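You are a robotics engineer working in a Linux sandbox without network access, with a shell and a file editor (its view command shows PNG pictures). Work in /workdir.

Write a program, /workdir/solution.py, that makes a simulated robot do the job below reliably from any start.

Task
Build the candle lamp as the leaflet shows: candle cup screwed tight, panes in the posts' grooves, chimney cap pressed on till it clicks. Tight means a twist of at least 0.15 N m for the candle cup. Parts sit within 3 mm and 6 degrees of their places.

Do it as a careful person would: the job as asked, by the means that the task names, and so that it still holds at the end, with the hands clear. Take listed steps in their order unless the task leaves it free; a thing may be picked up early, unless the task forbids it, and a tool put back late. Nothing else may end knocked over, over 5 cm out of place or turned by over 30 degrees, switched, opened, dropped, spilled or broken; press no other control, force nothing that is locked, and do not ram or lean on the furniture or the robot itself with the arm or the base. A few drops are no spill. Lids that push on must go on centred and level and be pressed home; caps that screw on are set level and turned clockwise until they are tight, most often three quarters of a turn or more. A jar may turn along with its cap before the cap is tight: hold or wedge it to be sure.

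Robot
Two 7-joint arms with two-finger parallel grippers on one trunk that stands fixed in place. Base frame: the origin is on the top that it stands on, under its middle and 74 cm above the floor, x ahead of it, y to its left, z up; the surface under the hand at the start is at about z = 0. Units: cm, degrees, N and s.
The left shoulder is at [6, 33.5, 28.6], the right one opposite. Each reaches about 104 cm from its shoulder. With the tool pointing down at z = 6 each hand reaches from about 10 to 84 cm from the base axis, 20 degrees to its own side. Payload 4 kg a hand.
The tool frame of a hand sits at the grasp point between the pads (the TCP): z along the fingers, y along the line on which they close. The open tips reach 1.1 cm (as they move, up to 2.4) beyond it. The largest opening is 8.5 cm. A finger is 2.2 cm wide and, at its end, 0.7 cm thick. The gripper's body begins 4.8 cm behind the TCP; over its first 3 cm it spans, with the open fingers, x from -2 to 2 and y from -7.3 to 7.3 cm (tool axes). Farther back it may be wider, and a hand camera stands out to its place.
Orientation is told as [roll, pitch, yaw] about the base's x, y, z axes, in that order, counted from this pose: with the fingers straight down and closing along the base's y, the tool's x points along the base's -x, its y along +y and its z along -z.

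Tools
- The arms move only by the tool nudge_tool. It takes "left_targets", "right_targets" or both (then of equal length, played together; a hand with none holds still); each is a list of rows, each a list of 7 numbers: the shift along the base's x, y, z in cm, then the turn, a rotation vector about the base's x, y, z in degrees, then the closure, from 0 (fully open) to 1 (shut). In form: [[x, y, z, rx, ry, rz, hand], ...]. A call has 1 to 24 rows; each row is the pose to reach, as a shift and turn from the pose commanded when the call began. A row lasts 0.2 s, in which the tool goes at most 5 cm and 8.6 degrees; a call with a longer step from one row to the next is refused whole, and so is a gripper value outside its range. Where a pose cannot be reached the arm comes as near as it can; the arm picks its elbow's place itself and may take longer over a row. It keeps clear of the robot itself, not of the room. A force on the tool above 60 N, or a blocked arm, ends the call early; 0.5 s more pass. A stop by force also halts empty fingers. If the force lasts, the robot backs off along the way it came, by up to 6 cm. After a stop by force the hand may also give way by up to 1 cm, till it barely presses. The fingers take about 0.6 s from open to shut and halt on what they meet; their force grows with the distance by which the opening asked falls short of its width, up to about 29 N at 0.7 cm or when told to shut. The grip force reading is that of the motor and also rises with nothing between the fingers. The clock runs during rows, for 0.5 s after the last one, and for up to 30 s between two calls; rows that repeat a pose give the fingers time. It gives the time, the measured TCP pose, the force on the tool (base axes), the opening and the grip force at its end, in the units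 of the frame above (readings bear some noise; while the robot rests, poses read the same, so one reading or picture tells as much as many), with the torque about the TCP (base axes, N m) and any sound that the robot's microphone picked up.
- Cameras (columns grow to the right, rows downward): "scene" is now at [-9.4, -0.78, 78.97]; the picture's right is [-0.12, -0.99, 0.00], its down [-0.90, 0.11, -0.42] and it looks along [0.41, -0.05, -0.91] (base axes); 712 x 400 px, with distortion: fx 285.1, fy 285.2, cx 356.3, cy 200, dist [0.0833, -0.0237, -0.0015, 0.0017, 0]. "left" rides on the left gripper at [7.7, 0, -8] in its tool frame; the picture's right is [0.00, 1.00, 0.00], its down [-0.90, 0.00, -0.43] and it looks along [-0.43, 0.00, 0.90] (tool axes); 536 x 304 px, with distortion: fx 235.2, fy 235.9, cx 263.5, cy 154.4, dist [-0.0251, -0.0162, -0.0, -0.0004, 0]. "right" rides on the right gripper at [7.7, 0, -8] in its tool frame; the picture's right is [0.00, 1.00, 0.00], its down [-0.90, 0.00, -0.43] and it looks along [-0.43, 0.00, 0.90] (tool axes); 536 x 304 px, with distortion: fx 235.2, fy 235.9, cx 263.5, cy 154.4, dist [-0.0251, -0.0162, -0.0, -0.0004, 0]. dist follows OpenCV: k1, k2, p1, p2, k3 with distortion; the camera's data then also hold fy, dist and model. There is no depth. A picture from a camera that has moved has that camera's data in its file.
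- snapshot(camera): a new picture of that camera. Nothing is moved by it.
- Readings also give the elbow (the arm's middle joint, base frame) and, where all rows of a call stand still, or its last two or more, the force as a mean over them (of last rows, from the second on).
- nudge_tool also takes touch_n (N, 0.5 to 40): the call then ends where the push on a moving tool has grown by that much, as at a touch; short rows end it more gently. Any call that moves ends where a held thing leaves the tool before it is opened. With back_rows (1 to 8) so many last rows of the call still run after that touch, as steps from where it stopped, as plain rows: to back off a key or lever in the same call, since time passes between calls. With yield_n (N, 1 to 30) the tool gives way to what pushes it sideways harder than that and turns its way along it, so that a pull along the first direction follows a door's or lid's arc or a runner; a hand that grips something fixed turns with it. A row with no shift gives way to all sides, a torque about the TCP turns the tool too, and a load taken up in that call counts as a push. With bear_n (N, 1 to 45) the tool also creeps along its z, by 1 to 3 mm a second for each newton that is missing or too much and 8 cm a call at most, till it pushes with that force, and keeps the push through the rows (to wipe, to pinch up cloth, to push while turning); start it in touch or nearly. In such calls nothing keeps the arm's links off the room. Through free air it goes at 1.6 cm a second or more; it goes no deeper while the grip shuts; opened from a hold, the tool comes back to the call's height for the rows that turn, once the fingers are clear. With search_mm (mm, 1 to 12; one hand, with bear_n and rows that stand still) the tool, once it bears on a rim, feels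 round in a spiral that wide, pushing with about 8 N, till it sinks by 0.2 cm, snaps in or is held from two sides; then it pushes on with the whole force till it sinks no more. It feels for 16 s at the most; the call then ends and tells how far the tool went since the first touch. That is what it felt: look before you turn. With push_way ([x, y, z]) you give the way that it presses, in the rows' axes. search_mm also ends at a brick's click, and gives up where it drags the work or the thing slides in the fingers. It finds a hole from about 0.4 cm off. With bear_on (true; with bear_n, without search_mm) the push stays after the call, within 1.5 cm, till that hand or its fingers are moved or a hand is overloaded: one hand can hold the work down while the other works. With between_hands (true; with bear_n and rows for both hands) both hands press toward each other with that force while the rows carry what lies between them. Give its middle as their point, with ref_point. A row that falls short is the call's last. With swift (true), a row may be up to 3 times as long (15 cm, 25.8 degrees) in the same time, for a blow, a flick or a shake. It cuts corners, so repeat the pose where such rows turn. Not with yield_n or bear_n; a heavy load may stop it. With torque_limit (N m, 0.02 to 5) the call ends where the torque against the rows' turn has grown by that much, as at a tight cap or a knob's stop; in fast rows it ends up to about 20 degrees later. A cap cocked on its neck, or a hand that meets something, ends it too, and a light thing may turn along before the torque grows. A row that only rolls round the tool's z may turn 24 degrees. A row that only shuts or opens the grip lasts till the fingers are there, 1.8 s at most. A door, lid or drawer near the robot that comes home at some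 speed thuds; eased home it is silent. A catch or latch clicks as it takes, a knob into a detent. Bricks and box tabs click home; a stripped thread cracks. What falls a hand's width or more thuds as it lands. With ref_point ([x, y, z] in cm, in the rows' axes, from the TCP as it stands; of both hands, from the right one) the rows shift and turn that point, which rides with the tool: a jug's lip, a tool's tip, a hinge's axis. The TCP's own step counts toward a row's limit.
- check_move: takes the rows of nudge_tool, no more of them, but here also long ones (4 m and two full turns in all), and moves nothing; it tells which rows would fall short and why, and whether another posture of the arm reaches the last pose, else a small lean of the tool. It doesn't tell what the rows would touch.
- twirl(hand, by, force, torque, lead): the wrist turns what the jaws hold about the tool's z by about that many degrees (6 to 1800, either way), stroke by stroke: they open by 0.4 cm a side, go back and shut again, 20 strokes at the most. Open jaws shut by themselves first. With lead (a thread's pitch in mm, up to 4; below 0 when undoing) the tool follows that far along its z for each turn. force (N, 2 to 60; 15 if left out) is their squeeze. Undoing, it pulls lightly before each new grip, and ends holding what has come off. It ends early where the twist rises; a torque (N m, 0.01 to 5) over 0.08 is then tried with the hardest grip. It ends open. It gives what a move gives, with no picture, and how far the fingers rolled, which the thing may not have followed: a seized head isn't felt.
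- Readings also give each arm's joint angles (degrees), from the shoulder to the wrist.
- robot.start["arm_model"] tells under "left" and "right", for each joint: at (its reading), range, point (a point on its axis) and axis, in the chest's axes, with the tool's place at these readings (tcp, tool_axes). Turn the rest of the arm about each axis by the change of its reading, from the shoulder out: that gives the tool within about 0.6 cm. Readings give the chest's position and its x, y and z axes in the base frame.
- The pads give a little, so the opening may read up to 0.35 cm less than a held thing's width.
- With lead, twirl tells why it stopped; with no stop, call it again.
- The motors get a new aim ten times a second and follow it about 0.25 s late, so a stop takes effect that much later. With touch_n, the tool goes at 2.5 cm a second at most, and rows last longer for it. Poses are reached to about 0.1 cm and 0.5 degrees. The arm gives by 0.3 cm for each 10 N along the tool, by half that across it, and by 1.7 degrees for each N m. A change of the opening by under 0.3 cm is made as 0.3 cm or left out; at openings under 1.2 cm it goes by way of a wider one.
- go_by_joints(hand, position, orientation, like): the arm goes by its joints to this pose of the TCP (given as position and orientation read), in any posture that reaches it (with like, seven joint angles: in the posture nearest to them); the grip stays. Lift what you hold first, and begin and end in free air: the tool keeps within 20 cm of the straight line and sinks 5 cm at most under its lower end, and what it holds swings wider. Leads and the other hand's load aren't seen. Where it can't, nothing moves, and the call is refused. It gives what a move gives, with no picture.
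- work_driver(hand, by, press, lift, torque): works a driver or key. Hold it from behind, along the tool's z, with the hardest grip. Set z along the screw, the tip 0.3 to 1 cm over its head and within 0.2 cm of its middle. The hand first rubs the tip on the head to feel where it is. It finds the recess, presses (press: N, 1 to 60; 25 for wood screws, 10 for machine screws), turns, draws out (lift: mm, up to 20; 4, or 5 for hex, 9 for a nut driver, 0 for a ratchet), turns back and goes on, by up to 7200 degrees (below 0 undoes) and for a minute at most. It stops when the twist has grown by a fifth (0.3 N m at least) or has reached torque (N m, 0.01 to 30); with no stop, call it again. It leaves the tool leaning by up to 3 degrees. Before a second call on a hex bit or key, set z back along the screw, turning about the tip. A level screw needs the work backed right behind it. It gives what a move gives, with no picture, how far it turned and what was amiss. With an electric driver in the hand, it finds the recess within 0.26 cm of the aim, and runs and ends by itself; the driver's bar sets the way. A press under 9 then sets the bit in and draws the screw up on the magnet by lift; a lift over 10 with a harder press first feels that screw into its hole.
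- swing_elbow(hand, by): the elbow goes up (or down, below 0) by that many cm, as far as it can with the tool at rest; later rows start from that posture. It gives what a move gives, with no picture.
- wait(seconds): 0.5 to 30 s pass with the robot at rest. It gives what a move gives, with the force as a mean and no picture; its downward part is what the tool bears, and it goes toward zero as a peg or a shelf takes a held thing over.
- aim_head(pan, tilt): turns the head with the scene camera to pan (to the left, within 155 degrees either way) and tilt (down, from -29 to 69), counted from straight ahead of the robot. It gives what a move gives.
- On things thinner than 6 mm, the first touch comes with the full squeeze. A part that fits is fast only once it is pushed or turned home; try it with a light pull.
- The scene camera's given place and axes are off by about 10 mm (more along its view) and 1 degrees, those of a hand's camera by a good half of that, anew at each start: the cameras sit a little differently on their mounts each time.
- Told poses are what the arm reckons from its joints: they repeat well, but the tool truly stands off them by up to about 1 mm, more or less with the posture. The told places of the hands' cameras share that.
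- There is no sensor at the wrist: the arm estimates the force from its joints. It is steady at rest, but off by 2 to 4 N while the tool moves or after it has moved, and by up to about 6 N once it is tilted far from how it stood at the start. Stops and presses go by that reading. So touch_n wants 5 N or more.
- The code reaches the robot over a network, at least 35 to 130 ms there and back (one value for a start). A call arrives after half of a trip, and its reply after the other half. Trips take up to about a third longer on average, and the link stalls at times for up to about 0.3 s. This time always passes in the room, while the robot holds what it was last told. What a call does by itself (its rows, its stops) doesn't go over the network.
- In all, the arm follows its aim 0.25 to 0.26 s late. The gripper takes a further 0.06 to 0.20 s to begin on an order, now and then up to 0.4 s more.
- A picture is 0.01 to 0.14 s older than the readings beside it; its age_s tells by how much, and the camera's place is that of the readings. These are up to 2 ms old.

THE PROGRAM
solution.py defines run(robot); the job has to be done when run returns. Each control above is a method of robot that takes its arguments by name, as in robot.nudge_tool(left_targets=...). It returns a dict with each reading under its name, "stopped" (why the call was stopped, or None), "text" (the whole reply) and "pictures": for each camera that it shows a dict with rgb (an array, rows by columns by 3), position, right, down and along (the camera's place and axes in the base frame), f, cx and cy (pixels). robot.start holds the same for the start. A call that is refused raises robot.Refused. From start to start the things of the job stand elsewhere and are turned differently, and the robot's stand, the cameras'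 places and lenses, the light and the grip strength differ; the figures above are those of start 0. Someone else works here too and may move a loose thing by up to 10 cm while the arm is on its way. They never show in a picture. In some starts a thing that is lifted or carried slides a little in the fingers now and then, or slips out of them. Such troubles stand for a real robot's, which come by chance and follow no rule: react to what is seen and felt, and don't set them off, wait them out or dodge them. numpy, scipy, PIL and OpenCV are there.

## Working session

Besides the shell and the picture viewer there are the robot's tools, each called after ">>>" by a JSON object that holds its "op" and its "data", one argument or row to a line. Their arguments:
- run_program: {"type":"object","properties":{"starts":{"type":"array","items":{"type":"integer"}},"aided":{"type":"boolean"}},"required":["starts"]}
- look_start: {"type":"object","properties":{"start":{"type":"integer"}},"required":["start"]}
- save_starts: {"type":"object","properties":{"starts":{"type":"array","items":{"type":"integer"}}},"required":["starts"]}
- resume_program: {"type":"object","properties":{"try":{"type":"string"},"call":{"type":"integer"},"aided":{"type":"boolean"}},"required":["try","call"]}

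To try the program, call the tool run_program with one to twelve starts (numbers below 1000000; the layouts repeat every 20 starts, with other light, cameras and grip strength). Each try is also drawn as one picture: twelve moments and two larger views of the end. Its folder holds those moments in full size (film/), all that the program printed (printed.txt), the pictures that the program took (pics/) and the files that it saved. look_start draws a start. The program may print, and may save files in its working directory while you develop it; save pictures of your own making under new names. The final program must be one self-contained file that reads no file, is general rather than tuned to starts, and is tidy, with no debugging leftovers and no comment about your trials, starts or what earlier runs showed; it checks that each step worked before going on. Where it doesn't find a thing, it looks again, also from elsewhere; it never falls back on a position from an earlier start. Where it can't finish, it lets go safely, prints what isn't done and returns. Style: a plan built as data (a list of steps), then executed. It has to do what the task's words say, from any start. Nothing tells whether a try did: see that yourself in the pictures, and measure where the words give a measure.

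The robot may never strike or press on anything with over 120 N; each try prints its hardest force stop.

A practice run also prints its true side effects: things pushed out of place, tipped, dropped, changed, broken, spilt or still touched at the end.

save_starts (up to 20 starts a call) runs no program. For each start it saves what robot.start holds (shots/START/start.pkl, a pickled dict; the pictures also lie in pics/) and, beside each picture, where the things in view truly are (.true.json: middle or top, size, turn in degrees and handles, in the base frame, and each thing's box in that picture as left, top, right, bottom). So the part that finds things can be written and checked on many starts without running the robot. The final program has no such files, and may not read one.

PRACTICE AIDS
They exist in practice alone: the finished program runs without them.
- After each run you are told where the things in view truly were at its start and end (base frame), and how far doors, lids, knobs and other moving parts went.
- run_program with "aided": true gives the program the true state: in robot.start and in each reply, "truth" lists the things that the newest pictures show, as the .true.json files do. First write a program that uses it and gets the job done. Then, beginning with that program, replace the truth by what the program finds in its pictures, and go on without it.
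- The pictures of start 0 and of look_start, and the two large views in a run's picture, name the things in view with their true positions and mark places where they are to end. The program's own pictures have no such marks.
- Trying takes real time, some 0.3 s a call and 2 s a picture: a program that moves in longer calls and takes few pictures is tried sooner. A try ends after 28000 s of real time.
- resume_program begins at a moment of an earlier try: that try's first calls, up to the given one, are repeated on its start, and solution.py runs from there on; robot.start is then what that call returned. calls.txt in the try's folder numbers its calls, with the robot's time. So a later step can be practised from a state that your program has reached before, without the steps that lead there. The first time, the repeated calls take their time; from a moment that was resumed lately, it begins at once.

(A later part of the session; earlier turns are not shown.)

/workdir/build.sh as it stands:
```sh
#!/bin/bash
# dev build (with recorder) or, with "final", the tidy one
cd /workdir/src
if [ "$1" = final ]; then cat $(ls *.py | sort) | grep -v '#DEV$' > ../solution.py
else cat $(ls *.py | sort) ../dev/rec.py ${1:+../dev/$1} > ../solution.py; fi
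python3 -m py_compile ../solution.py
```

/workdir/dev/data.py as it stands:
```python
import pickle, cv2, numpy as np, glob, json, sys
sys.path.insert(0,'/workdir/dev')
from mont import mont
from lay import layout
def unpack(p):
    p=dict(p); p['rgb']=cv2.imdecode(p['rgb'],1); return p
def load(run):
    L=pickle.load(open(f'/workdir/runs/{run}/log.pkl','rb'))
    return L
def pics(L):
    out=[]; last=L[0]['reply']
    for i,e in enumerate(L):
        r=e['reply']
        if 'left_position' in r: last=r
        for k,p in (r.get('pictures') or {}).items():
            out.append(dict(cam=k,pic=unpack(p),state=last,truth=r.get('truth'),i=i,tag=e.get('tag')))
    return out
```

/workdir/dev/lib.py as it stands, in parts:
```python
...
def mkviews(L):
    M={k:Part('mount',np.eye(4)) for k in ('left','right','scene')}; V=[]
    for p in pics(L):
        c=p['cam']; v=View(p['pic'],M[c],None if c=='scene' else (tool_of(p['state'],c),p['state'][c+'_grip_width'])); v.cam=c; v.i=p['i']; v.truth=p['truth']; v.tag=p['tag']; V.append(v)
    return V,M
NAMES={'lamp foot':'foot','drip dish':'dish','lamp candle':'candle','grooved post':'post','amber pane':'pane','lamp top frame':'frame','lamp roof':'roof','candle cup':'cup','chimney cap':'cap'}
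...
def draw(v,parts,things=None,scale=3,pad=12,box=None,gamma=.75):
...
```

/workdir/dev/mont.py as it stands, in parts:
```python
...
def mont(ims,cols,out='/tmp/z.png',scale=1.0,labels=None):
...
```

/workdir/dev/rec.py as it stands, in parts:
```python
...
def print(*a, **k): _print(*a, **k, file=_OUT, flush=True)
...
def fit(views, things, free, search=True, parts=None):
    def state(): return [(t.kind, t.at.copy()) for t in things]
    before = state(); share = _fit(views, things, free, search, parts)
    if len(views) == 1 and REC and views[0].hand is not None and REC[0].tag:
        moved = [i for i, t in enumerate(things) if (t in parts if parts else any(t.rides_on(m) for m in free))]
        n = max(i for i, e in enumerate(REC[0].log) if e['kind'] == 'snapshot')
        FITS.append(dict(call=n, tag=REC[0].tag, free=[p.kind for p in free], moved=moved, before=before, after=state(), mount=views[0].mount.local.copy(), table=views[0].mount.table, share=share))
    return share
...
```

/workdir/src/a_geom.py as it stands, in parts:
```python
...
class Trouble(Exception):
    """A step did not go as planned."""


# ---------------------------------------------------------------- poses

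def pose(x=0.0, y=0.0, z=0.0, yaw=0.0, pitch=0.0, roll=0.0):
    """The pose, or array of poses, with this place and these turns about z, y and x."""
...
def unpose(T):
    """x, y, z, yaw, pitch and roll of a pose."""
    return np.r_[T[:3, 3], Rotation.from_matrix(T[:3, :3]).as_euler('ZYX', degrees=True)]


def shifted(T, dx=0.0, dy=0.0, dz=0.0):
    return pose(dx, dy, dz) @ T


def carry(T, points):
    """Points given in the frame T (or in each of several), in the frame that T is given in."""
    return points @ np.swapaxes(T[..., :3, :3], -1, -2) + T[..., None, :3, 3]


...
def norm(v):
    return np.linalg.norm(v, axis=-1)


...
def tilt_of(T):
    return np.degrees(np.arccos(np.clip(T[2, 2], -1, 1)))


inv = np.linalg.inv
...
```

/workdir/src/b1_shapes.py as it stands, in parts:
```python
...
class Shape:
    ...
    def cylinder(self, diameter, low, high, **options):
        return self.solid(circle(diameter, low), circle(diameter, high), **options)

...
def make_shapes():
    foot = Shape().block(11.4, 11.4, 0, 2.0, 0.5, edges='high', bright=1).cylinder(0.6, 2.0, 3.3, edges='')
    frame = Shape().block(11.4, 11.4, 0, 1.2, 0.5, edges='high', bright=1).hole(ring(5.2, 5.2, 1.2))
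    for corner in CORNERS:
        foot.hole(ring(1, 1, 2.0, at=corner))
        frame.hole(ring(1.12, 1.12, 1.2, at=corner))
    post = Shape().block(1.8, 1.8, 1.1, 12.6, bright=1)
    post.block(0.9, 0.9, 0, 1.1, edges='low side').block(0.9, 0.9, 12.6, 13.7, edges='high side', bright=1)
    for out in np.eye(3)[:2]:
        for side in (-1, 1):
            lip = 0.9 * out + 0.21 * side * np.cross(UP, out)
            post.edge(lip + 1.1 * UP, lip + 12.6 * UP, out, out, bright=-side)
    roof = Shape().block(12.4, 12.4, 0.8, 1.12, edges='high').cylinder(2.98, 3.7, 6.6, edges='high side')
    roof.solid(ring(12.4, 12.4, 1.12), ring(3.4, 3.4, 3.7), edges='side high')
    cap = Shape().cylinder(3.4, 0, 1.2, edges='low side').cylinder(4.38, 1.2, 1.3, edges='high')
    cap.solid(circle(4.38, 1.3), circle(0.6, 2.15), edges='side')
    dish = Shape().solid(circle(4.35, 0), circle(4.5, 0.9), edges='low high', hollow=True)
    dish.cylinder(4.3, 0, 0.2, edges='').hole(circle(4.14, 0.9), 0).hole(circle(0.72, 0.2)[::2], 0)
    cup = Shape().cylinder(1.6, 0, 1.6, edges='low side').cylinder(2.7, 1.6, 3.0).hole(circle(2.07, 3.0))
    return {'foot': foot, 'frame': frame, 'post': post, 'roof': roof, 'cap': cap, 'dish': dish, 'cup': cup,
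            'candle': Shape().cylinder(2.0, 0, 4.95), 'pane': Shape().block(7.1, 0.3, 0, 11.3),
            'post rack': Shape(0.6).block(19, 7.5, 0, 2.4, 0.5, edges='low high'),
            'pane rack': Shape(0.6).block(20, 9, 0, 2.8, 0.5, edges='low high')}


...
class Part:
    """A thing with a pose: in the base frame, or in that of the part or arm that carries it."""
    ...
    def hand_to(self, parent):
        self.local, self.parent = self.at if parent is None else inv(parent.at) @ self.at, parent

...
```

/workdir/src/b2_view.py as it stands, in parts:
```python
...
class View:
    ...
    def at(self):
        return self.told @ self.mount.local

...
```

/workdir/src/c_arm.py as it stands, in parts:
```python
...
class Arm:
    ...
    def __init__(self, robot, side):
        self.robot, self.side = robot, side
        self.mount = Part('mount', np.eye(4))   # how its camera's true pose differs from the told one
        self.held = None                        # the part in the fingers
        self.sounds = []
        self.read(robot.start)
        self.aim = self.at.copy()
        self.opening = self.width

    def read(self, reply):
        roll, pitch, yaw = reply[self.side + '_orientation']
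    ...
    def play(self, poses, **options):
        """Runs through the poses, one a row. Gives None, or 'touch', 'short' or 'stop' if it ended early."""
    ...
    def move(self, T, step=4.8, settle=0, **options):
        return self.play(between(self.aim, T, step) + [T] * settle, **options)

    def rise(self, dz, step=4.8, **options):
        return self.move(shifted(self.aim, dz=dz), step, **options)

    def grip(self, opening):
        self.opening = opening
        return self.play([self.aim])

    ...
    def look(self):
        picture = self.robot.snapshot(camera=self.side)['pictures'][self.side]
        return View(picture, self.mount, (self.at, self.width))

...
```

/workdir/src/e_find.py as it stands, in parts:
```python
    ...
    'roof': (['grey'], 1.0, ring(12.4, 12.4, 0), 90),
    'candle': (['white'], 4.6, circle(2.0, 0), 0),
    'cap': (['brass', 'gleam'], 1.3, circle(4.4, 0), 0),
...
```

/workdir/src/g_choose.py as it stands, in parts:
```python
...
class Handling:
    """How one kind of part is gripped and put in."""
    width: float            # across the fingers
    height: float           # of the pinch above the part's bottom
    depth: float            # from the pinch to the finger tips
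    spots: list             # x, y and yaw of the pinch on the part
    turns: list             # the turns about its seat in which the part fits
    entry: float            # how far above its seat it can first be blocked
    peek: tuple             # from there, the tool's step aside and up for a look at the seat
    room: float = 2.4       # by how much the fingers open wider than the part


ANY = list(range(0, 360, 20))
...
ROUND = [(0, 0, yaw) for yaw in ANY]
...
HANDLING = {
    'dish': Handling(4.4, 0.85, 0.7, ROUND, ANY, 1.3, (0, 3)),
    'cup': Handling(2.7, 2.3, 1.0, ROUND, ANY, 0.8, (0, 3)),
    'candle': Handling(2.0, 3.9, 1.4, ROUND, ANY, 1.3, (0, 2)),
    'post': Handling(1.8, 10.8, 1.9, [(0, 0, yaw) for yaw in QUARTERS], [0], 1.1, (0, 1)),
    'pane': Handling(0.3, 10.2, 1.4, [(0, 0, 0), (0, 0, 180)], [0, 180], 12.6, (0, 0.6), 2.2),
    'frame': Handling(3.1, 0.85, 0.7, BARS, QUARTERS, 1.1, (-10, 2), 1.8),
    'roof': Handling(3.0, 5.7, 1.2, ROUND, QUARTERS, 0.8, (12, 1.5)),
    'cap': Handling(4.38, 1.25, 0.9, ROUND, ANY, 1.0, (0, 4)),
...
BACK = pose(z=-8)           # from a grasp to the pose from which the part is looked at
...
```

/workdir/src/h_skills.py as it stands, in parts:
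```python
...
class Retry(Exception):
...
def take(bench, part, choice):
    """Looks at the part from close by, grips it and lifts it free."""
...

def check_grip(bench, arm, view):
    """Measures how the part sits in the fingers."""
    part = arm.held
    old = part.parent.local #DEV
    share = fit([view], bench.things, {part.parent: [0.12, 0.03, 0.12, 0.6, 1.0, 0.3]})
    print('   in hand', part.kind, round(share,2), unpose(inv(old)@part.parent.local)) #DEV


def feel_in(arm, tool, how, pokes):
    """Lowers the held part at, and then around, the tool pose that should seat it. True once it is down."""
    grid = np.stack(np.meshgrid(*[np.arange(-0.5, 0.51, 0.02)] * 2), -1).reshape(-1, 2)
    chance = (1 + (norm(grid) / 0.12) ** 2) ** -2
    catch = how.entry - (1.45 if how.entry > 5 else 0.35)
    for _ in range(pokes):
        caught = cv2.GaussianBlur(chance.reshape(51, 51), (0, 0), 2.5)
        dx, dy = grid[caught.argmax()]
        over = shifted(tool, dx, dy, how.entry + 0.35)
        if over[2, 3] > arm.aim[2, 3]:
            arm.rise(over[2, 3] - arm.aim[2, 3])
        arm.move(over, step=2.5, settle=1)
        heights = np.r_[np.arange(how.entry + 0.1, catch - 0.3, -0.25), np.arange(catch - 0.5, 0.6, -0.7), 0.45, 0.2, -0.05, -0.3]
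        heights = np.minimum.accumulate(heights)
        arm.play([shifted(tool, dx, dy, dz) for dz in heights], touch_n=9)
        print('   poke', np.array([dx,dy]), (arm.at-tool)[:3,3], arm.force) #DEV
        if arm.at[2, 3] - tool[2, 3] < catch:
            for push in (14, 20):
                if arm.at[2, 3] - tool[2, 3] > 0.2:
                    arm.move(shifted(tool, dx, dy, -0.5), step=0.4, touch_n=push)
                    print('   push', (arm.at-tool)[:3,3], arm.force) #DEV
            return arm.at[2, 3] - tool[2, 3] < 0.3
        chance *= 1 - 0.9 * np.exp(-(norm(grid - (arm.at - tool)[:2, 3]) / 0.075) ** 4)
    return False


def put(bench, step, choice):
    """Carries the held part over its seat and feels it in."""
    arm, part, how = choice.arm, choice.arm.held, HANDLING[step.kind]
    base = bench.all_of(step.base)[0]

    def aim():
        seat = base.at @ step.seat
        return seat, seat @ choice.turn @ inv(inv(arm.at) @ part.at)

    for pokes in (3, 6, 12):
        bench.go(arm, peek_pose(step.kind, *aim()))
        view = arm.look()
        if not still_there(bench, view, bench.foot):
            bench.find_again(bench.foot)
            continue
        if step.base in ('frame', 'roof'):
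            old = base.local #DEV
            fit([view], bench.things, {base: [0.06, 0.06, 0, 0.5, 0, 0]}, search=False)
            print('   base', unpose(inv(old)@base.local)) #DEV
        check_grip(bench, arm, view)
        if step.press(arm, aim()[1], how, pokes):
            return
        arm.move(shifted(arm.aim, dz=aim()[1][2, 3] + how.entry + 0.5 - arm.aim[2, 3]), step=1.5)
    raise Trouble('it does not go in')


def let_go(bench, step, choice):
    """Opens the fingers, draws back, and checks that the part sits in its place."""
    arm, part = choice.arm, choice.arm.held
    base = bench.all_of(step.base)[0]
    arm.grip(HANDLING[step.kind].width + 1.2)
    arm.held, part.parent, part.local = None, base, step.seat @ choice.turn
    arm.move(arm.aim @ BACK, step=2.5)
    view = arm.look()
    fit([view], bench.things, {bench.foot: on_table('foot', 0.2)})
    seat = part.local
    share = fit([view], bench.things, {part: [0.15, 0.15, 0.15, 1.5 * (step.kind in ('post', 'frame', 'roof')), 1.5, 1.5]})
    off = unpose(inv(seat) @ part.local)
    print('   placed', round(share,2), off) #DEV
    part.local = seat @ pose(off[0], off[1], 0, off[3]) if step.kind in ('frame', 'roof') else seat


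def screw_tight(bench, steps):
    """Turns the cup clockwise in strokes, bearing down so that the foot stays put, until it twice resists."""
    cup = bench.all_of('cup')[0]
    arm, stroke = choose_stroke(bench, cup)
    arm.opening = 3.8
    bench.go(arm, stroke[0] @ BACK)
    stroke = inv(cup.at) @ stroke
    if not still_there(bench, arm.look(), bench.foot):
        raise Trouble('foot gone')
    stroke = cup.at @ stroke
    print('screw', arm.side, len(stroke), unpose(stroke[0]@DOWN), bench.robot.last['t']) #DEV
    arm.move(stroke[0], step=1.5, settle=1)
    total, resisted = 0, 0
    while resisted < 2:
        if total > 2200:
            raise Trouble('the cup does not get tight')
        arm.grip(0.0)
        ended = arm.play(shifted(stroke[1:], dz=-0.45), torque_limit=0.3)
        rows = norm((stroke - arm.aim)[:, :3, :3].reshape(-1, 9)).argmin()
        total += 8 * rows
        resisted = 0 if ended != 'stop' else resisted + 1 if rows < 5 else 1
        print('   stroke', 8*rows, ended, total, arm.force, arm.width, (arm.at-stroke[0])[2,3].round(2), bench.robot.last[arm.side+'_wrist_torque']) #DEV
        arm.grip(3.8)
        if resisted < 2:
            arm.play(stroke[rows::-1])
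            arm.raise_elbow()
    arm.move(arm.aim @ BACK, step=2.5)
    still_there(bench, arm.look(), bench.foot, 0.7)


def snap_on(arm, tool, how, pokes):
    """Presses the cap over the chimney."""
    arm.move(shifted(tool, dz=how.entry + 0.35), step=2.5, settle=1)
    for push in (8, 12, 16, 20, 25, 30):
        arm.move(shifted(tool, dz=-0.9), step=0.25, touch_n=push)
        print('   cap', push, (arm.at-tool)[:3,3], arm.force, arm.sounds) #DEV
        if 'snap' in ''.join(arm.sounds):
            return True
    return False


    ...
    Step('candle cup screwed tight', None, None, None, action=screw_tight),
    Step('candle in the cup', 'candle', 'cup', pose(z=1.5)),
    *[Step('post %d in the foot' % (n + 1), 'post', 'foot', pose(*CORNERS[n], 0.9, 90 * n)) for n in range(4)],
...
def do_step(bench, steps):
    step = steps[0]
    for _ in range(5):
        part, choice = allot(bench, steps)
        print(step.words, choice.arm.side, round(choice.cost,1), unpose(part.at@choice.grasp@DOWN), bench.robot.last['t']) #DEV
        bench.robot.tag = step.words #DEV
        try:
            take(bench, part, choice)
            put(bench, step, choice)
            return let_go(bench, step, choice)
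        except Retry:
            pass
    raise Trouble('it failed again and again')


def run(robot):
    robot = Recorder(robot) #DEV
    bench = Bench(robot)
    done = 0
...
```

```bash
cd /workdir && python3 - <<'E'
def sub(p,a,b):
    s=open(p).read(); assert a in s,(p,a); open(p,'w').write(s.replace(a,b))
sub('src/b1_shapes.py',"cylinder(2.0, 0, 4.95)","cylinder(2.0, 0, 4.52)")
sub('src/e_find.py',"(['white'], 4.6,","(['white'], 4.3,")
sub('src/g_choose.py',"Handling(2.0, 3.9, 1.4, ROUND, ANY, 1.3,","Handling(2.0, 3.6, 1.4, ROUND, ANY, 1.2,")
sub('src/h_skills.py',"'candle', 'cup', pose(z=1.5)","'candle', 'cup', pose(z=1.8)")
sub('src/h_skills.py',"""    arm.move(arm.aim @ BACK, step=2.5)
    still_there""","""    cup.local = shifted(cup.local, dz=-0.3)
    arm.move(arm.aim @ BACK, step=2.5)
    still_there""")
sub('src/h_skills.py',"dz=-0.45), torque","dz=-0.55), torque")
E
./build.sh
```

```text
(no output)
```

>>> {"op": "run_program", "data": {
  "starts": [3,1],
  "aided": true
}}

```text
start 3: the program ran to its end; ended at 187 s after 111 calls; force stops 0; side effects: none; picture: runs/019_start3/film.png
truly, at the start (base frame, cm): lamp foot middle [29.5, -8.0, 1.7], turned -90.0 degrees; drip dish middle [41.3, -7.8, 0.5], turned 45.0 degrees; lamp candle middle [14.7, 7.8, 2.5], turned 40.0 degrees; grooved post middle [20.4, 1.6, 8.2], turned 92.0 degrees; grooved post middle [25.3, 5.7, 8.2], turned -178.0 degrees; grooved post middle [30.4, 1.9, 8.2], turned 92.0 degrees; grooved post middle [35.3, 6.0, 8.2], turned 92.0 degrees; amber pane middle [23.2, -22.4, 6.9], turned -93.0 degrees; amber pane middle [28.4, -22.6, 6.9], turned -93.0 degrees; amber pane middle [33.2, -22.9, 6.9], turned -93.0 degrees; amber pane middle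 [38.2, -23.1, 6.9], turned -93.0 degrees; lamp top frame middle [24.3, -36.0, 0.6], turned -176.0 degrees; lamp roof middle [49.3, 17.5, 3.3], turned -86.0 degrees; candle cup middle [14.6, -13.1, 1.5], turned 79.0 degrees; chimney cap middle [1.9, -15.2, 1.1], turned 82.0 degrees; lamp leaflet middle [57.4, -13.9, 13.3], turned -87.0 degrees
truly, at the end (base frame, cm): lamp foot middle [23.9, -11.0, 1.7], turned -92.0 degrees; drip dish middle [41.2, -7.6, 0.5], turned 45.0 degrees; lamp candle middle [14.7, 7.8, 2.5], turned 40.0 degrees; grooved post middle [20.4, 1.6, 8.2], turned 92.0 degrees; grooved post middle [25.3, 5.7, 8.2], turned -178.0 degrees; grooved post middle [30.4, 1.9, 8.2], turned 92.0 degrees; grooved post middle [35.3, 6.0, 8.2], turned 92.0 degrees; amber pane middle [23.2, -22.4, 6.9], turned -93.0 degrees; amber pane middle [28.4, -22.6, 6.9], turned -93.0 degrees; amber pane middle [33.2, -22.9, 6.9], turned -93.0 degrees; amber pane middle [38.2, -23.1, 6.9], turned -93.0 degrees; lamp top frame middle [24.3, -36.0, 0.6], turned -176.0 degrees; lamp roof middle [49.3, 17.5, 3.3], turned -86.0 degrees; candle cup middle [14.6, -13.1, 1.5], turned 79.0 degrees; chimney cap middle [1.9, -15.2, 1.1], turned 82.0 degrees; pane holder middle [30.8, -22.7, 1.4], turned -93.0 degrees

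start 1: the program ran to its end; ended at 374 s after 188 calls; force stops 0; side effects: lamp post is still touched; picture: runs/019_start1/film.png
truly, at the start (base frame, cm): lamp foot middle [29.5, 0.6, 1.7], turned -90.0 degrees; drip dish middle [43.1, 9.2, 0.5], turned -94.0 degrees; lamp candle middle [42.7, 1.4, 2.5], turned 77.0 degrees; grooved post middle [18.2, 12.5, 8.2], turned 92.0 degrees; grooved post middle [23.1, 16.7, 8.2], turned -178.0 degrees; grooved post middle [28.2, 12.8, 8.2], turned 92.0 degrees; grooved post middle [33.1, 17.0, 8.2], turned 92.0 degrees; amber pane middle [23.9, -11.3, 6.9], turned -90.0 degrees; amber pane middle [29.1, -11.3, 6.9], turned -90.0 degrees; amber pane middle [33.9, -11.3, 6.9], turned -90.0 degrees; amber pane middle [38.9, -11.3, 6.9], turned -90.0 degrees; lamp top frame middle [9.3, -12.1, 0.6], turned 80.0 degrees; lamp roof middle [39.9, 27.6, 3.3], turned 179.0 degrees; candle cup middle [45.1, -9.6, 1.5], turned 118.0 degrees; chimney cap middle [12.9, -0.3, 1.1], turned -134.0 degrees; fondue leaflet middle [49.5, 58.0, 13.3], turned -90.0 degrees
truly, at the end (base frame, cm): lamp foot middle [29.4, 0.8, 1.7], turned -84.0 degrees; drip dish middle [29.3, 0.7, 2.4], turned -88.0 degrees; lamp candle middle [29.4, 0.8, 6.3], turned 83.0 degrees; grooved post middle [25.7, -3.7, 7.8], turned 6.0 degrees; grooved post middle [33.8, -2.4, 9.0], turned 97.0 degrees; grooved post middle [28.2, 12.8, 8.2], turned 92.0 degrees; grooved post middle [33.1, 16.9, 8.2], turned 92.0 degrees; amber pane middle [23.9, -11.3, 6.9], turned -90.0 degrees; amber pane middle [29.1, -11.3, 6.9], turned -90.0 degrees; amber pane middle [33.9, -11.3, 6.9], turned -90.0 degrees; amber pane middle [38.9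, -11.3, 6.9], turned -90.0 degrees; lamp top frame middle [9.3, -12.1, 0.6], turned 80.0 degrees; lamp roof middle [39.9, 27.6, 3.3], turned 179.0 degrees; candle cup middle [29.4, 0.8, 3.7], turned 117.0 degrees; chimney cap middle [12.9, -0.3, 1.1], turned -134.0 degrees; pane holder middle [31.5, -11.3, 1.4], turned -90.0 degrees
```

```bash
cd /workdir; grep -v -e grooves runs/019_start3/out.txt | tail -n +10| cut -c1-150; echo ======; sed -n '/candle in the cup/,$p' runs/019_start1/out.txt | cut -c1-150 | head -70
```

```text
  found cup [ 14.66 -13.21] 0.64 0.79
drip dish over the stud left 1.7 [41.28 -7.89  2.33  0.    0.    0.  ] 64.7
   sight dish 0.78 0.83 [-0.02  0.13  0.  ]
   grip 4.35 [ 0.02 -0.01  0.01  0.    0.    0.  ]
   [stop] 40 stopped in row 3 (left hand): the held thing left the tool; the commanded pose is now the measured one
   sight foot 0.06 0.61 [ 0.13 -0.88 -0.88]
  looking again for foot
  found foot [ 23.95 -11.03] 0.86 0.97
   sight foot 0.93 0.99 [-0.03  0.07  0.04]
   in hand dish 0.12 [ 0.16  0.   -0.04  0.   -1.19  0.05]
   poke [0. 0.] [-0.01 -0.01  1.41] [-1.9  0.8 -0.3]
   poke [0.02 0.06] [0.01 0.05 1.41] [-1.1  1.1 -0.6]
   poke [ 0.06 -0.06] [-0.01 -0.07  1.41] [-0.4  0.3  0.2]
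   poke [-0.1   0.02] [-0.13 -0.    1.41] [-0.6  0.1 -0.6]
   poke [ 0.1  -0.02] [ 0.04 -0.01  1.41] [-1.5  1.7 -0.8]
   poke [-0.06  0.1 ] [-0.12  0.09  1.4 ] [-0.8  0.4  1. ]
   sight foot 0.95 0.99 [-0.    0.02  0.  ]
   in hand dish 0.12 [ 0.03 -0.02 -0.09  0.01 -0.54  0.09]
   poke [0. 0.] [-0.05 -0.02  1.49] [-1.5  0.9  0.5]
   poke [0.04 0.02] [ 0.04 -0.05  1.47] [-0.1  0.7  0.5]
   poke [0.02 0.06] [-0.06  0.04  1.5 ] [-0.3  0.6  0.5]
   poke [0.06 0.06] [0.07 0.02 1.48] [-0.6  0.3  0.3]
   poke [0.02 0.1 ] [-0.02  0.06  1.49] [-1.3  0.3  1.1]
   poke [-0.04 -0.12] [-0.05 -0.12  1.47] [-0.4  1.5  0.6]
   poke [0.06 0.12] [0.03 0.07 1.47] [-0.7  0.  -0.7]
   poke [-0.14 -0.02] [-0.13 -0.01  1.49] [-1.7  1.   0.9]
   poke [ 0.12 -0.1 ] [ 0.07 -0.15  1.47] [-0.8  0.8  0.4]
   poke [ 0.16 -0.02] [ 0.15 -0.03  1.47] [-2.5  0.3  0.1]
   poke [-0.04  0.16] [-0.08  0.14  1.5 ] [-0.4 -0.1  0.3]
   poke [0.1  0.14] [0.07 0.12 1.49] [-0.6  0.6  0.2]
======
candle in the cup left 1.0 [42.72  1.43  4.62  0.    0.    0.  ] 256.2
   sight candle 0.95 0.9 [0.02 0.06 0.  ]
   grip 1.95 [-0.01  0.02  0.06 -0.2   0.    0.  ]
   sight foot 0.79 0.92 [-0.05 -0.   -0.09]
   in hand candle 0.77 [-0.02  0.05 -0.02  0.19  0.19  0.26]
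   poke [0. 0.] [ 0.03  0.01 -0.18] [ 1.  -1.2  3.3]
   placed 0.95 [-0.04 -0.01 -0.1   0.   -0.03 -0.24]
post 1 in the foot left 0.0 [18.24 12.46 12.63 92.    0.    0.  ] 283.6
   sight post rack 0.64 0.95 [-0.08  0.07 -0.2 ]
   grip 1.79 [-0.01 -0.    0.04 -0.2   0.   -0.2 ]
   sight foot 0.68 0.93 [-0.02 -0.01 -0.11]
   in hand post 0.62 [-0.07  0.    0.37  0.17 -0.1   0.31]
   poke [0. 0.] [ 0.01 -0.02 -0.13] [ 1.5 -3.6  5.2]
   placed 0.6 [ 0.16 -0.04 -0.05 -0.19 -0.57 -0.33]
post 2 in the foot left 0.0 [  23.06   16.68   12.63 -179.26    0.      0.  ] 303.7
   sight post rack 0.64 0.98 [ 0.02 -0.05 -0.31]
   grip 1.79 [-0.04 -0.03  0.02 -0.26  0.1  -0.2 ]
   sight foot 0.73 0.83 [ 0.05 -0.05 -0.05]
   in hand post 0.61 [0.12 0.03 0.21 0.97 0.16 0.08]
   poke [0. 0.] [ 0.02 -0.01  0.62] [-0.1 -2.4  0.3]
   push [ 0.03 -0.05  0.62] [ 0.  -1.6  1.5]
   push [ 0.06 -0.06  0.63] [ 0.7 -2.3 -0.4]
   sight foot 0.73 0.81 [-0.08  0.14  0.83]
   in hand post 0.61 [-0.16 -0.02  0.06  0.12  1.   -0.04]
   poke [0. 0.] [-0.   -0.06  1.59] [-0.4 -2.4 -1.4]
   poke [0.   0.04] [0.01 0.03 1.59] [-0.3 -3.3  0.1]
   poke [-0.08  0.02] [-0.04  0.04  1.59] [-0.2 -2.2  2.4]
   poke [0.1 0. ] [0.08 0.05 1.58] [-0.2 -1.8  0. ]
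   poke [ 0.1  -0.06] [ 0.14 -0.11  1.58] [ 1.2 -3.1  0.3]
   poke [-0.1  -0.04] [-0.09 -0.07  1.57] [ 3.3 -1.7  0. ]
   sight foot 0.74 0.81 [-0.    0.01 -0.02]
   in hand post 0.61 [ 0.   -0.04 -0.01 -0.49 -2.82 -0.3 ]
   poke [0. 0.] [ 0.02 -0.01  1.56] [-0.9 -2.8 -0.6]
   poke [-0.06  0.02] [-0.06  0.02  1.56] [ 0.4 -3.8  0.1]
   poke [0.04 0.08] [-0.    0.09  1.56] [ 0.7 -2.7 -0.3]
   poke [-0.02 -0.1 ] [ 0.05 -0.1   1.53] [ 0.9 -2.6  1.3]
   poke [0.1  0.02] [0.07 0.03 1.55] [ 1.2 -1.5  0.1]
   poke [-0.08 -0.08] [-0.05 -0.13  1.53] [-0.8 -1.2  1.1]
   poke [-0.12 -0.04] [-0.07 -0.02  1.54] [ 1.2 -1.   2.4]
   poke [ 0.14 -0.02] [ 0.14 -0.03  1.53] [ 0.3 -2.8  2.3]
   poke [-0.12  0.1 ] [-0.12  0.1   1.56] [ 0.2 -2.9  0.9]
   poke [0.1  0.12] [0.08 0.1  1.52] [ 0.  -1.8  1.1]
   poke [-0.16 -0.06] [-0.19 -0.06  1.49] [-1.2 -1.6  0.6]
   poke [-0.02  0.18] [0.01 0.2  1.46] [-0.6 -2.4 -0.7]
Stopped: it does not go in. Not done: post 2 in the foot; post 3 in the foot; post 4 in the foot; pane 1 in the grooves; pane 2 in the grooves; pane 3
```

```bash
cd /workdir/dev && cat > sh.py <<'E'
"""sh.py run tag-substring [scale] [cols] : overlays of the recorded fits (last per picture)"""
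from lib import *
def fits_of(run): return pickle.load(open(f'/workdir/runs/{run}/fits.pkl','rb'))
def scene(f,v,which='after'):
    v.mount=Part('mount',f['mount']); v.mount.table=f['table']; return [Part(k,T) for k,T in f[which]]
def true_near(v,p):
    c=carry(p.at,np.vstack(p.shape.corners)); mid=(c.max(0)+c.min(0))/2
    C=[t for t in v.truth or [] if NAMES.get(t['name'])==p.kind]
    return min(C,key=lambda t:norm(mid-t['centre'])) if C else None, mid
if __name__=='__main__':
    run,tag=sys.argv[1:3]; scale=float(sys.argv[3]) if len(sys.argv)>3 else 2; cols=int(sys.argv[4]) if len(sys.argv)>4 else 3
    L=load(run); V,M=mkviews(L); V={v.i:v for v in V}; F=[f for f in fits_of(run) if tag in f['tag'] or str(f['call']) in tag.split(',')]
    ims=[];lab=[]
    for call in sorted({f['call'] for f in F}):
        G=[f for f in F if f['call']==call]; v=V[call]; P=scene(G[-1],v); mv=sorted({i for f in G for i in f['moved']})
        ims.append(draw(v,[P[i] for i in mv],P,scale=scale,box=(130,20,400,304))); lab.append(call)
        for i in G[-1]['moved'][:1]:
            t,mid=true_near(v,P[i]); print(call,P[i].kind,round(G[-1]['share'],2),'est',mid,'tilt',tilt_of(P[i].at).round(1),'true',t and (t['centre'],t['foot_top_z'],t['yaw'],t['tilt']))
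    mont(ims,cols,labels=lab)
E
python3 sh.py 019_start1 "post " 1.8 3; grep -n "" ../runs/019_start1/calls.txt | sed -n 128,150p | cut -c1-200
```

```text
123 post 0.52 est [18.17 12.52  8.15] tilt 0.0 true ([18.2, 12.5, 8.2], [1.3, 15.0], 92.0, 0)
128 post 0.62 est [25.84 -3.72  9.4 ] tilt 0.5 true ([25.8, -3.8, 9.6], [2.7, 16.4], 6.0, 0)
133 post 0.6 est [25.71 -3.71  7.7 ] tilt 0.7 true ([25.7, -3.7, 7.8], [0.9, 14.6], 6.0, 0)
136 post 0.73 est [23.02 16.67  8.15] tilt 0.0 true ([23.1, 16.7, 8.2], [1.3, 15.0], -178.0, 0)
141 post 0.61 est [33.76 -3.09  9.6 ] tilt 0.2 true ([33.8, -3.0, 9.0], [2.1, 15.8], 95.0, 0)
148 post 0.61 est [33.9  -2.97  9.79] tilt 1.2 true ([33.9, -3.0, 9.2], [2.4, 16.1], 96.0, 1)
163 post 0.61 est [33.75 -2.63  9.86] tilt 3.0 true ([33.8, -2.7, 9.4], [2.5, 16.3], 97.0, 5)
128:128 297.6 s snapshot
129:129 298.7 s nudge_tool
130:130 300.7 s nudge_tool
131:131 302.3 s nudge_tool
132:132 303.7 s nudge_tool
133:133 303.8 s snapshot
134:134 308.8 s nudge_tool
135:135 309.8 s nudge_tool
136:136 309.9 s snapshot
137:137 314.1 s nudge_tool
138:138 315.2 s nudge_tool
139:139 316.4 s nudge_tool
140:140 321.5 s nudge_tool
141:141 321.6 s snapshot
142:142 322.8 s nudge_tool
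143:143 324.7 s nudge_tool
144:144 326.1 s nudge_tool
145:145 327.5 s nudge_tool
146:146 328.3 s nudge_tool
147:147 329.3 s nudge_tool
148:148 329.4 s snapshot
149:149 330.6 s nudge_tool
150:150 331.9 s nudge_tool
```

View /tmp/z.png

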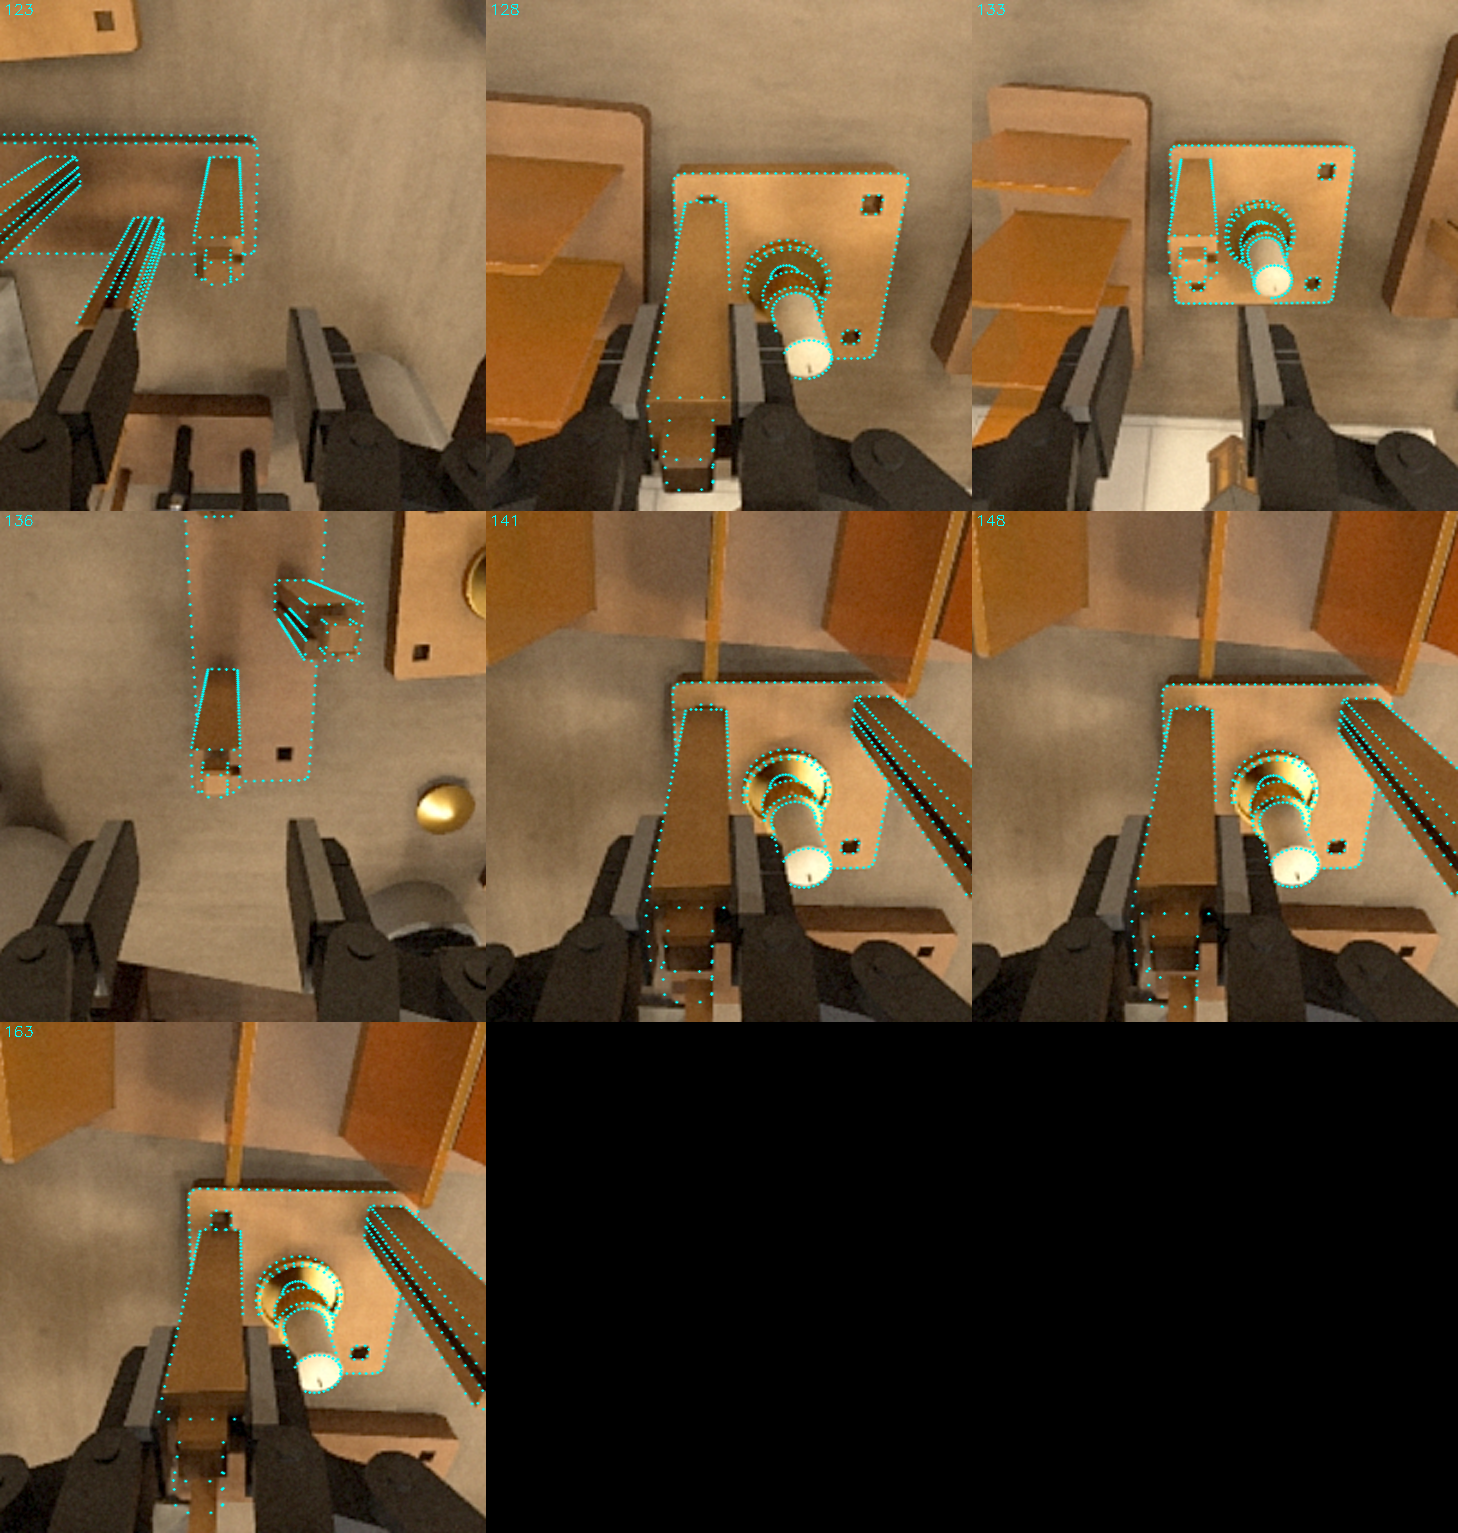

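```bash
cd /workdir/dev && cat > q9.py <<'E'
from sh import *
def slide_scan(v,P,i,slides,prior=[.08,.04,.06,.5,.5,.3]):
    tool=Part('tool',v.hand[0]); pinch=Part('pinch',np.eye(4),tool); P[i].hand_to(pinch); out=[]
    for s in slides:
        pinch.local=inv(tool.at)@shifted(tool.at,dz=-s); sh=fit([v],P,{pinch:prior},search=False); out.append((sh,P[i].at.copy()))
    return out
if __name__=='__main__':
    run=sys.argv[1]; L=load(run); V,M=mkviews(L); V={v.i:v for v in V}
    for f in fits_of(run):
        if f['free']==['pinch']:
            v=V[f['call']]; P=scene(f,v,'before'); i=f['moved'][0]; t,mid=true_near(v,P[i]); z0=P[i].at[2,3]
            R=slide_scan(v,P,i,np.arange(-.4,1.7,.2))
            print(f['call'],P[i].kind,'true slide',t and round(z0-t['foot_top_z'][0],2),' '.join(f'{z0-T[2,3]:.2f}:{s:.2f}' for s,T in R))
E
python3 q9.py 019_start1
```

```text
47 dish true slide 0.02 -0.06:0.63 -0.01:0.65 0.03:0.66 0.08:0.64 0.41:0.48 0.68:0.38 0.71:0.37 0.93:0.27 1.08:0.20 1.32:0.16 1.55:0.14
59 cup true slide -0.03 -0.83:0.36 0.02:0.67 0.04:0.67 0.07:0.68 0.09:0.66 0.79:0.38 0.89:0.31 0.88:0.26 1.30:0.32 1.37:0.30 1.44:0.29
116 candle true slide -0.02 -0.13:0.68 -0.09:0.78 -0.05:0.77 0.08:0.75 0.61:0.36 0.72:0.37 0.85:0.41 1.06:0.32 1.11:0.32 1.42:0.47 1.43:0.50
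128 post true slide 0.22 -0.29:0.66 -0.23:0.67 -0.05:0.65 0.35:0.61 0.40:0.61 0.45:0.63 0.78:0.55 0.93:0.49 1.20:0.49 1.43:0.46 1.66:0.46
141 post true slide 0.86 -0.38:0.60 -0.26:0.61 0.14:0.64 0.23:0.61 0.36:0.62 0.53:0.62 0.77:0.68 0.90:0.69 1.07:0.67 1.21:0.64 1.55:0.62
148 post true slide 0.61 -0.22:0.59 -0.09:0.57 0.13:0.60 0.28:0.61 0.51:0.66 0.67:0.68 0.82:0.72 0.85:0.73 1.14:0.64 1.37:0.64 1.59:0.61
163 post true slide 0.49 -0.28:0.54 -0.09:0.43 0.04:0.48 0.25:0.45 0.41:0.44 0.66:0.47 0.88:0.50 1.09:0.52 1.16:0.48 1.44:0.44 1.62:0.46
```

```bash
cd /workdir && python3 - <<'E'
def sub(p,a,b):
    s=open(p).read(); assert a in s,(p,a); open(p,'w').write(s.replace(a,b))
def cut(p,a,b,new):
    s=open(p).read(); i=s.index(a); j=s.index(b,i) if b else len(s); open(p,'w').write(s[:i]+new+s[j:])
sub('src/a_geom.py','''    """A step did not go as planned."""
''','''    """A step did not go as planned."""


class Slipped(Trouble):
    """The held part has left the fingers."""
''')
sub('src/c_arm.py',"""                self.aim = self.at.copy()
                return 'stop' if""","""                self.aim = self.at.copy()
                if self.held and 'left the tool' in (reply['stopped'] or ''):
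                    raise Slipped('the %s slipped out' % self.held.kind)
                return 'stop' if""")
cut('src/h_skills.py','def check_grip','def put(','''def check_grip(bench, arm, view):
    """Measures how the part sits in the fingers; it is taken to have slid only if that suits the view much better."""
    if arm.width < 0.5 * HANDLING[arm.held.kind].width:
        raise Slipped('the %s slipped out' % arm.held.kind)
    pinch = arm.held.parent
    old = pinch.local
    share = fit([view], bench.things, {pinch: [0.03, 0.06, 0.03, 0.3, 0.2, 0.3]}, search=False)
    firm, pinch.local = pinch.local, shifted(old, *inv(arm.at)[:3, 2] * -0.4)
    loose = fit([view], bench.things, {pinch: [0.2, 0.06, 0.45, 0.5, 3, 0.5]})
    print('   in hand', arm.held.kind, round(share,2), unpose(inv(old)@firm), round(loose,2), unpose(inv(old)@pinch.local)) #DEV
    if loose < share + 0.12:
        pinch.local = firm


def poke(arm, tool, how, start):
    """Lowers the held part from this height toward the tool pose that seats it. Gives the height where it touches."""
    if arm.aim[2, 3] < tool[2, 3] + start:
        arm.rise(tool[2, 3] + start - arm.aim[2, 3], step=1.5)
    arm.move(shifted(tool, dz=start), step=2.5, settle=1)
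    heights = [start]
    while heights[-1] > -0.5:
        heights.append(heights[-1] - (0.5 if 1.5 < heights[-1] < how.entry - 1.5 else 0.25))
    arm.play([shifted(tool, dz=dz) for dz in heights[1:]], touch_n=9)
    print('   poke', (arm.at-tool)[:3,3], arm.force) #DEV
    return arm.at[2, 3] - tool[2, 3]


def feel_in(arm, tool, how, pokes):
    """Pokes at, and then around, the tool pose that should seat the held part. True once it is down.

    The part may have slid down in the fingers, so a poke is in if it ends clearly deeper than the seat's rim
    should be, or than another poke has ended.
    """
    grid = np.stack(np.meshgrid(*[np.arange(-0.5, 0.51, 0.02)] * 2), -1).reshape(-1, 2)
    chance = (1 + (norm(grid) / 0.12) ** 2) ** -2
    rim, start, ends = how.entry, how.entry + 1.5, []
    for _ in range(pokes):
        spot = grid[cv2.GaussianBlur(chance.reshape(51, 51), (0, 0), 2.5).argmax()]
        if ends and min(ends)[0] < rim - how.catch:
            spot = ends.pop(ends.index(min(ends)))[1:]
        print('   spot', np.array(spot)) #DEV
        height = poke(arm, shifted(tool, *spot), how, start)
        if height < rim - how.catch:
            for push in (14, 20):
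                if arm.at[2, 3] - tool[2, 3] > rim - how.entry + 0.2:
                    arm.move(shifted(tool, *spot, -0.5), step=0.4, touch_n=push)
                    print('   push', (arm.at-tool)[:3,3], arm.force) #DEV
            if arm.at[2, 3] - tool[2, 3] < rim - how.entry + 1.5:
                return True
        ends.append((height, *spot))
        rim = max(rim, height)
        start = rim + (0.4 if min(ends)[0] < rim - how.catch else min(how.entry, 1.2) + 0.3)
        chance *= 1 - 0.9 * np.exp(-(norm(grid - (arm.at - tool)[:2, 3]) / 0.075) ** 4)
    return False


''')
sub('src/h_skills.py',"for pokes in (3, 6, 12):","for pokes in (5, 8, 14):")
sub('src/h_skills.py',"arm.move(shifted(arm.aim, dz=aim()[1][2, 3] + how.entry + 0.5 - arm.aim[2, 3]), step=1.5)","arm.rise(aim()[1][2, 3] + how.entry + 2 - arm.aim[2, 3], step=1.5)")
sub('src/h_skills.py',"""        try:
            take(""","""        home = part.parent, part.local
        try:
            take(""")
sub('src/h_skills.py',"""        except Retry:
            pass
""","""        except Retry:
            pass
        except Slipped:
            choice.arm.held, (part.parent, part.local) = None, home
            choice.arm.grip(HANDLING[step.kind].width + 1.2)
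            choice.arm.rise(8)
            choice.arm.look() #DEV
""")
sub('src/h_skills.py',"arm.move(shifted(tool, dz=how.entry + 0.35), step=2.5, settle=1)","arm.move(shifted(tool, dz=how.entry + 1), step=2.5, settle=1)")
sub('src/g_choose.py',"""    room: float = 2.4       # by how much the fingers open wider than the part
""","""    room: float = 2.4       # by how much the fingers open wider than the part
    catch: float = 0.35     # how far below the entry it is surely on its way in
""")
sub('src/g_choose.py',"1.1, (0, 1))","1.1, (0, 2))")
sub('src/g_choose.py',"(0, 0.6), 2.2)","(0, 2), 2.2, 1.45)")
sub('src/g_choose.py',"(12, 1.5)","(12, 2)")
E
cat > dev/rep.py <<'E'
"""rep.py NNN : compact report of a batch"""
import sys,glob,re
for d in sorted(glob.glob(f'/workdir/runs/{sys.argv[1]}_start*'),key=lambda d:int(d.split('start')[1])):
    T=open(d+'/out.txt').read().split('\n'); o=d.split('start')[1]+':'; cur=None
    for l in T:
        if l and not l.startswith(' '):
            w=l.split()
            if l.startswith(('Stopped','The lamp')): o+=' => '+l.split('Not done')[0]
            else:
                k=next((x for x in w if x in('dish','candle','post','pane','frame','roof','cap','screw')),w[0]); k='cup' if 'candle cup' in l else k
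                o+=' '+k[:4]+('L' if ' left ' in l else 'R')
        elif 'poke' in l: o+='.'
        elif 'push' in l: o+='p'
        elif 'left the tool' in l: o+='[DROP]'
        elif '[stop]' in l and 'torque' not in l: o+='[STOP]'
        elif '[short]' in l: o+='[short]'
        elif '[jump]' in l: o+='j'
        elif 'looking again' in l: o+='[MOVED '+l.split('for ')[1]+']'
        elif '[heard]' in l: o+='<'+l.split(None,2)[2][:12]+'>'
    print(o)
E
./build.sh
```

```text
(no output)
```

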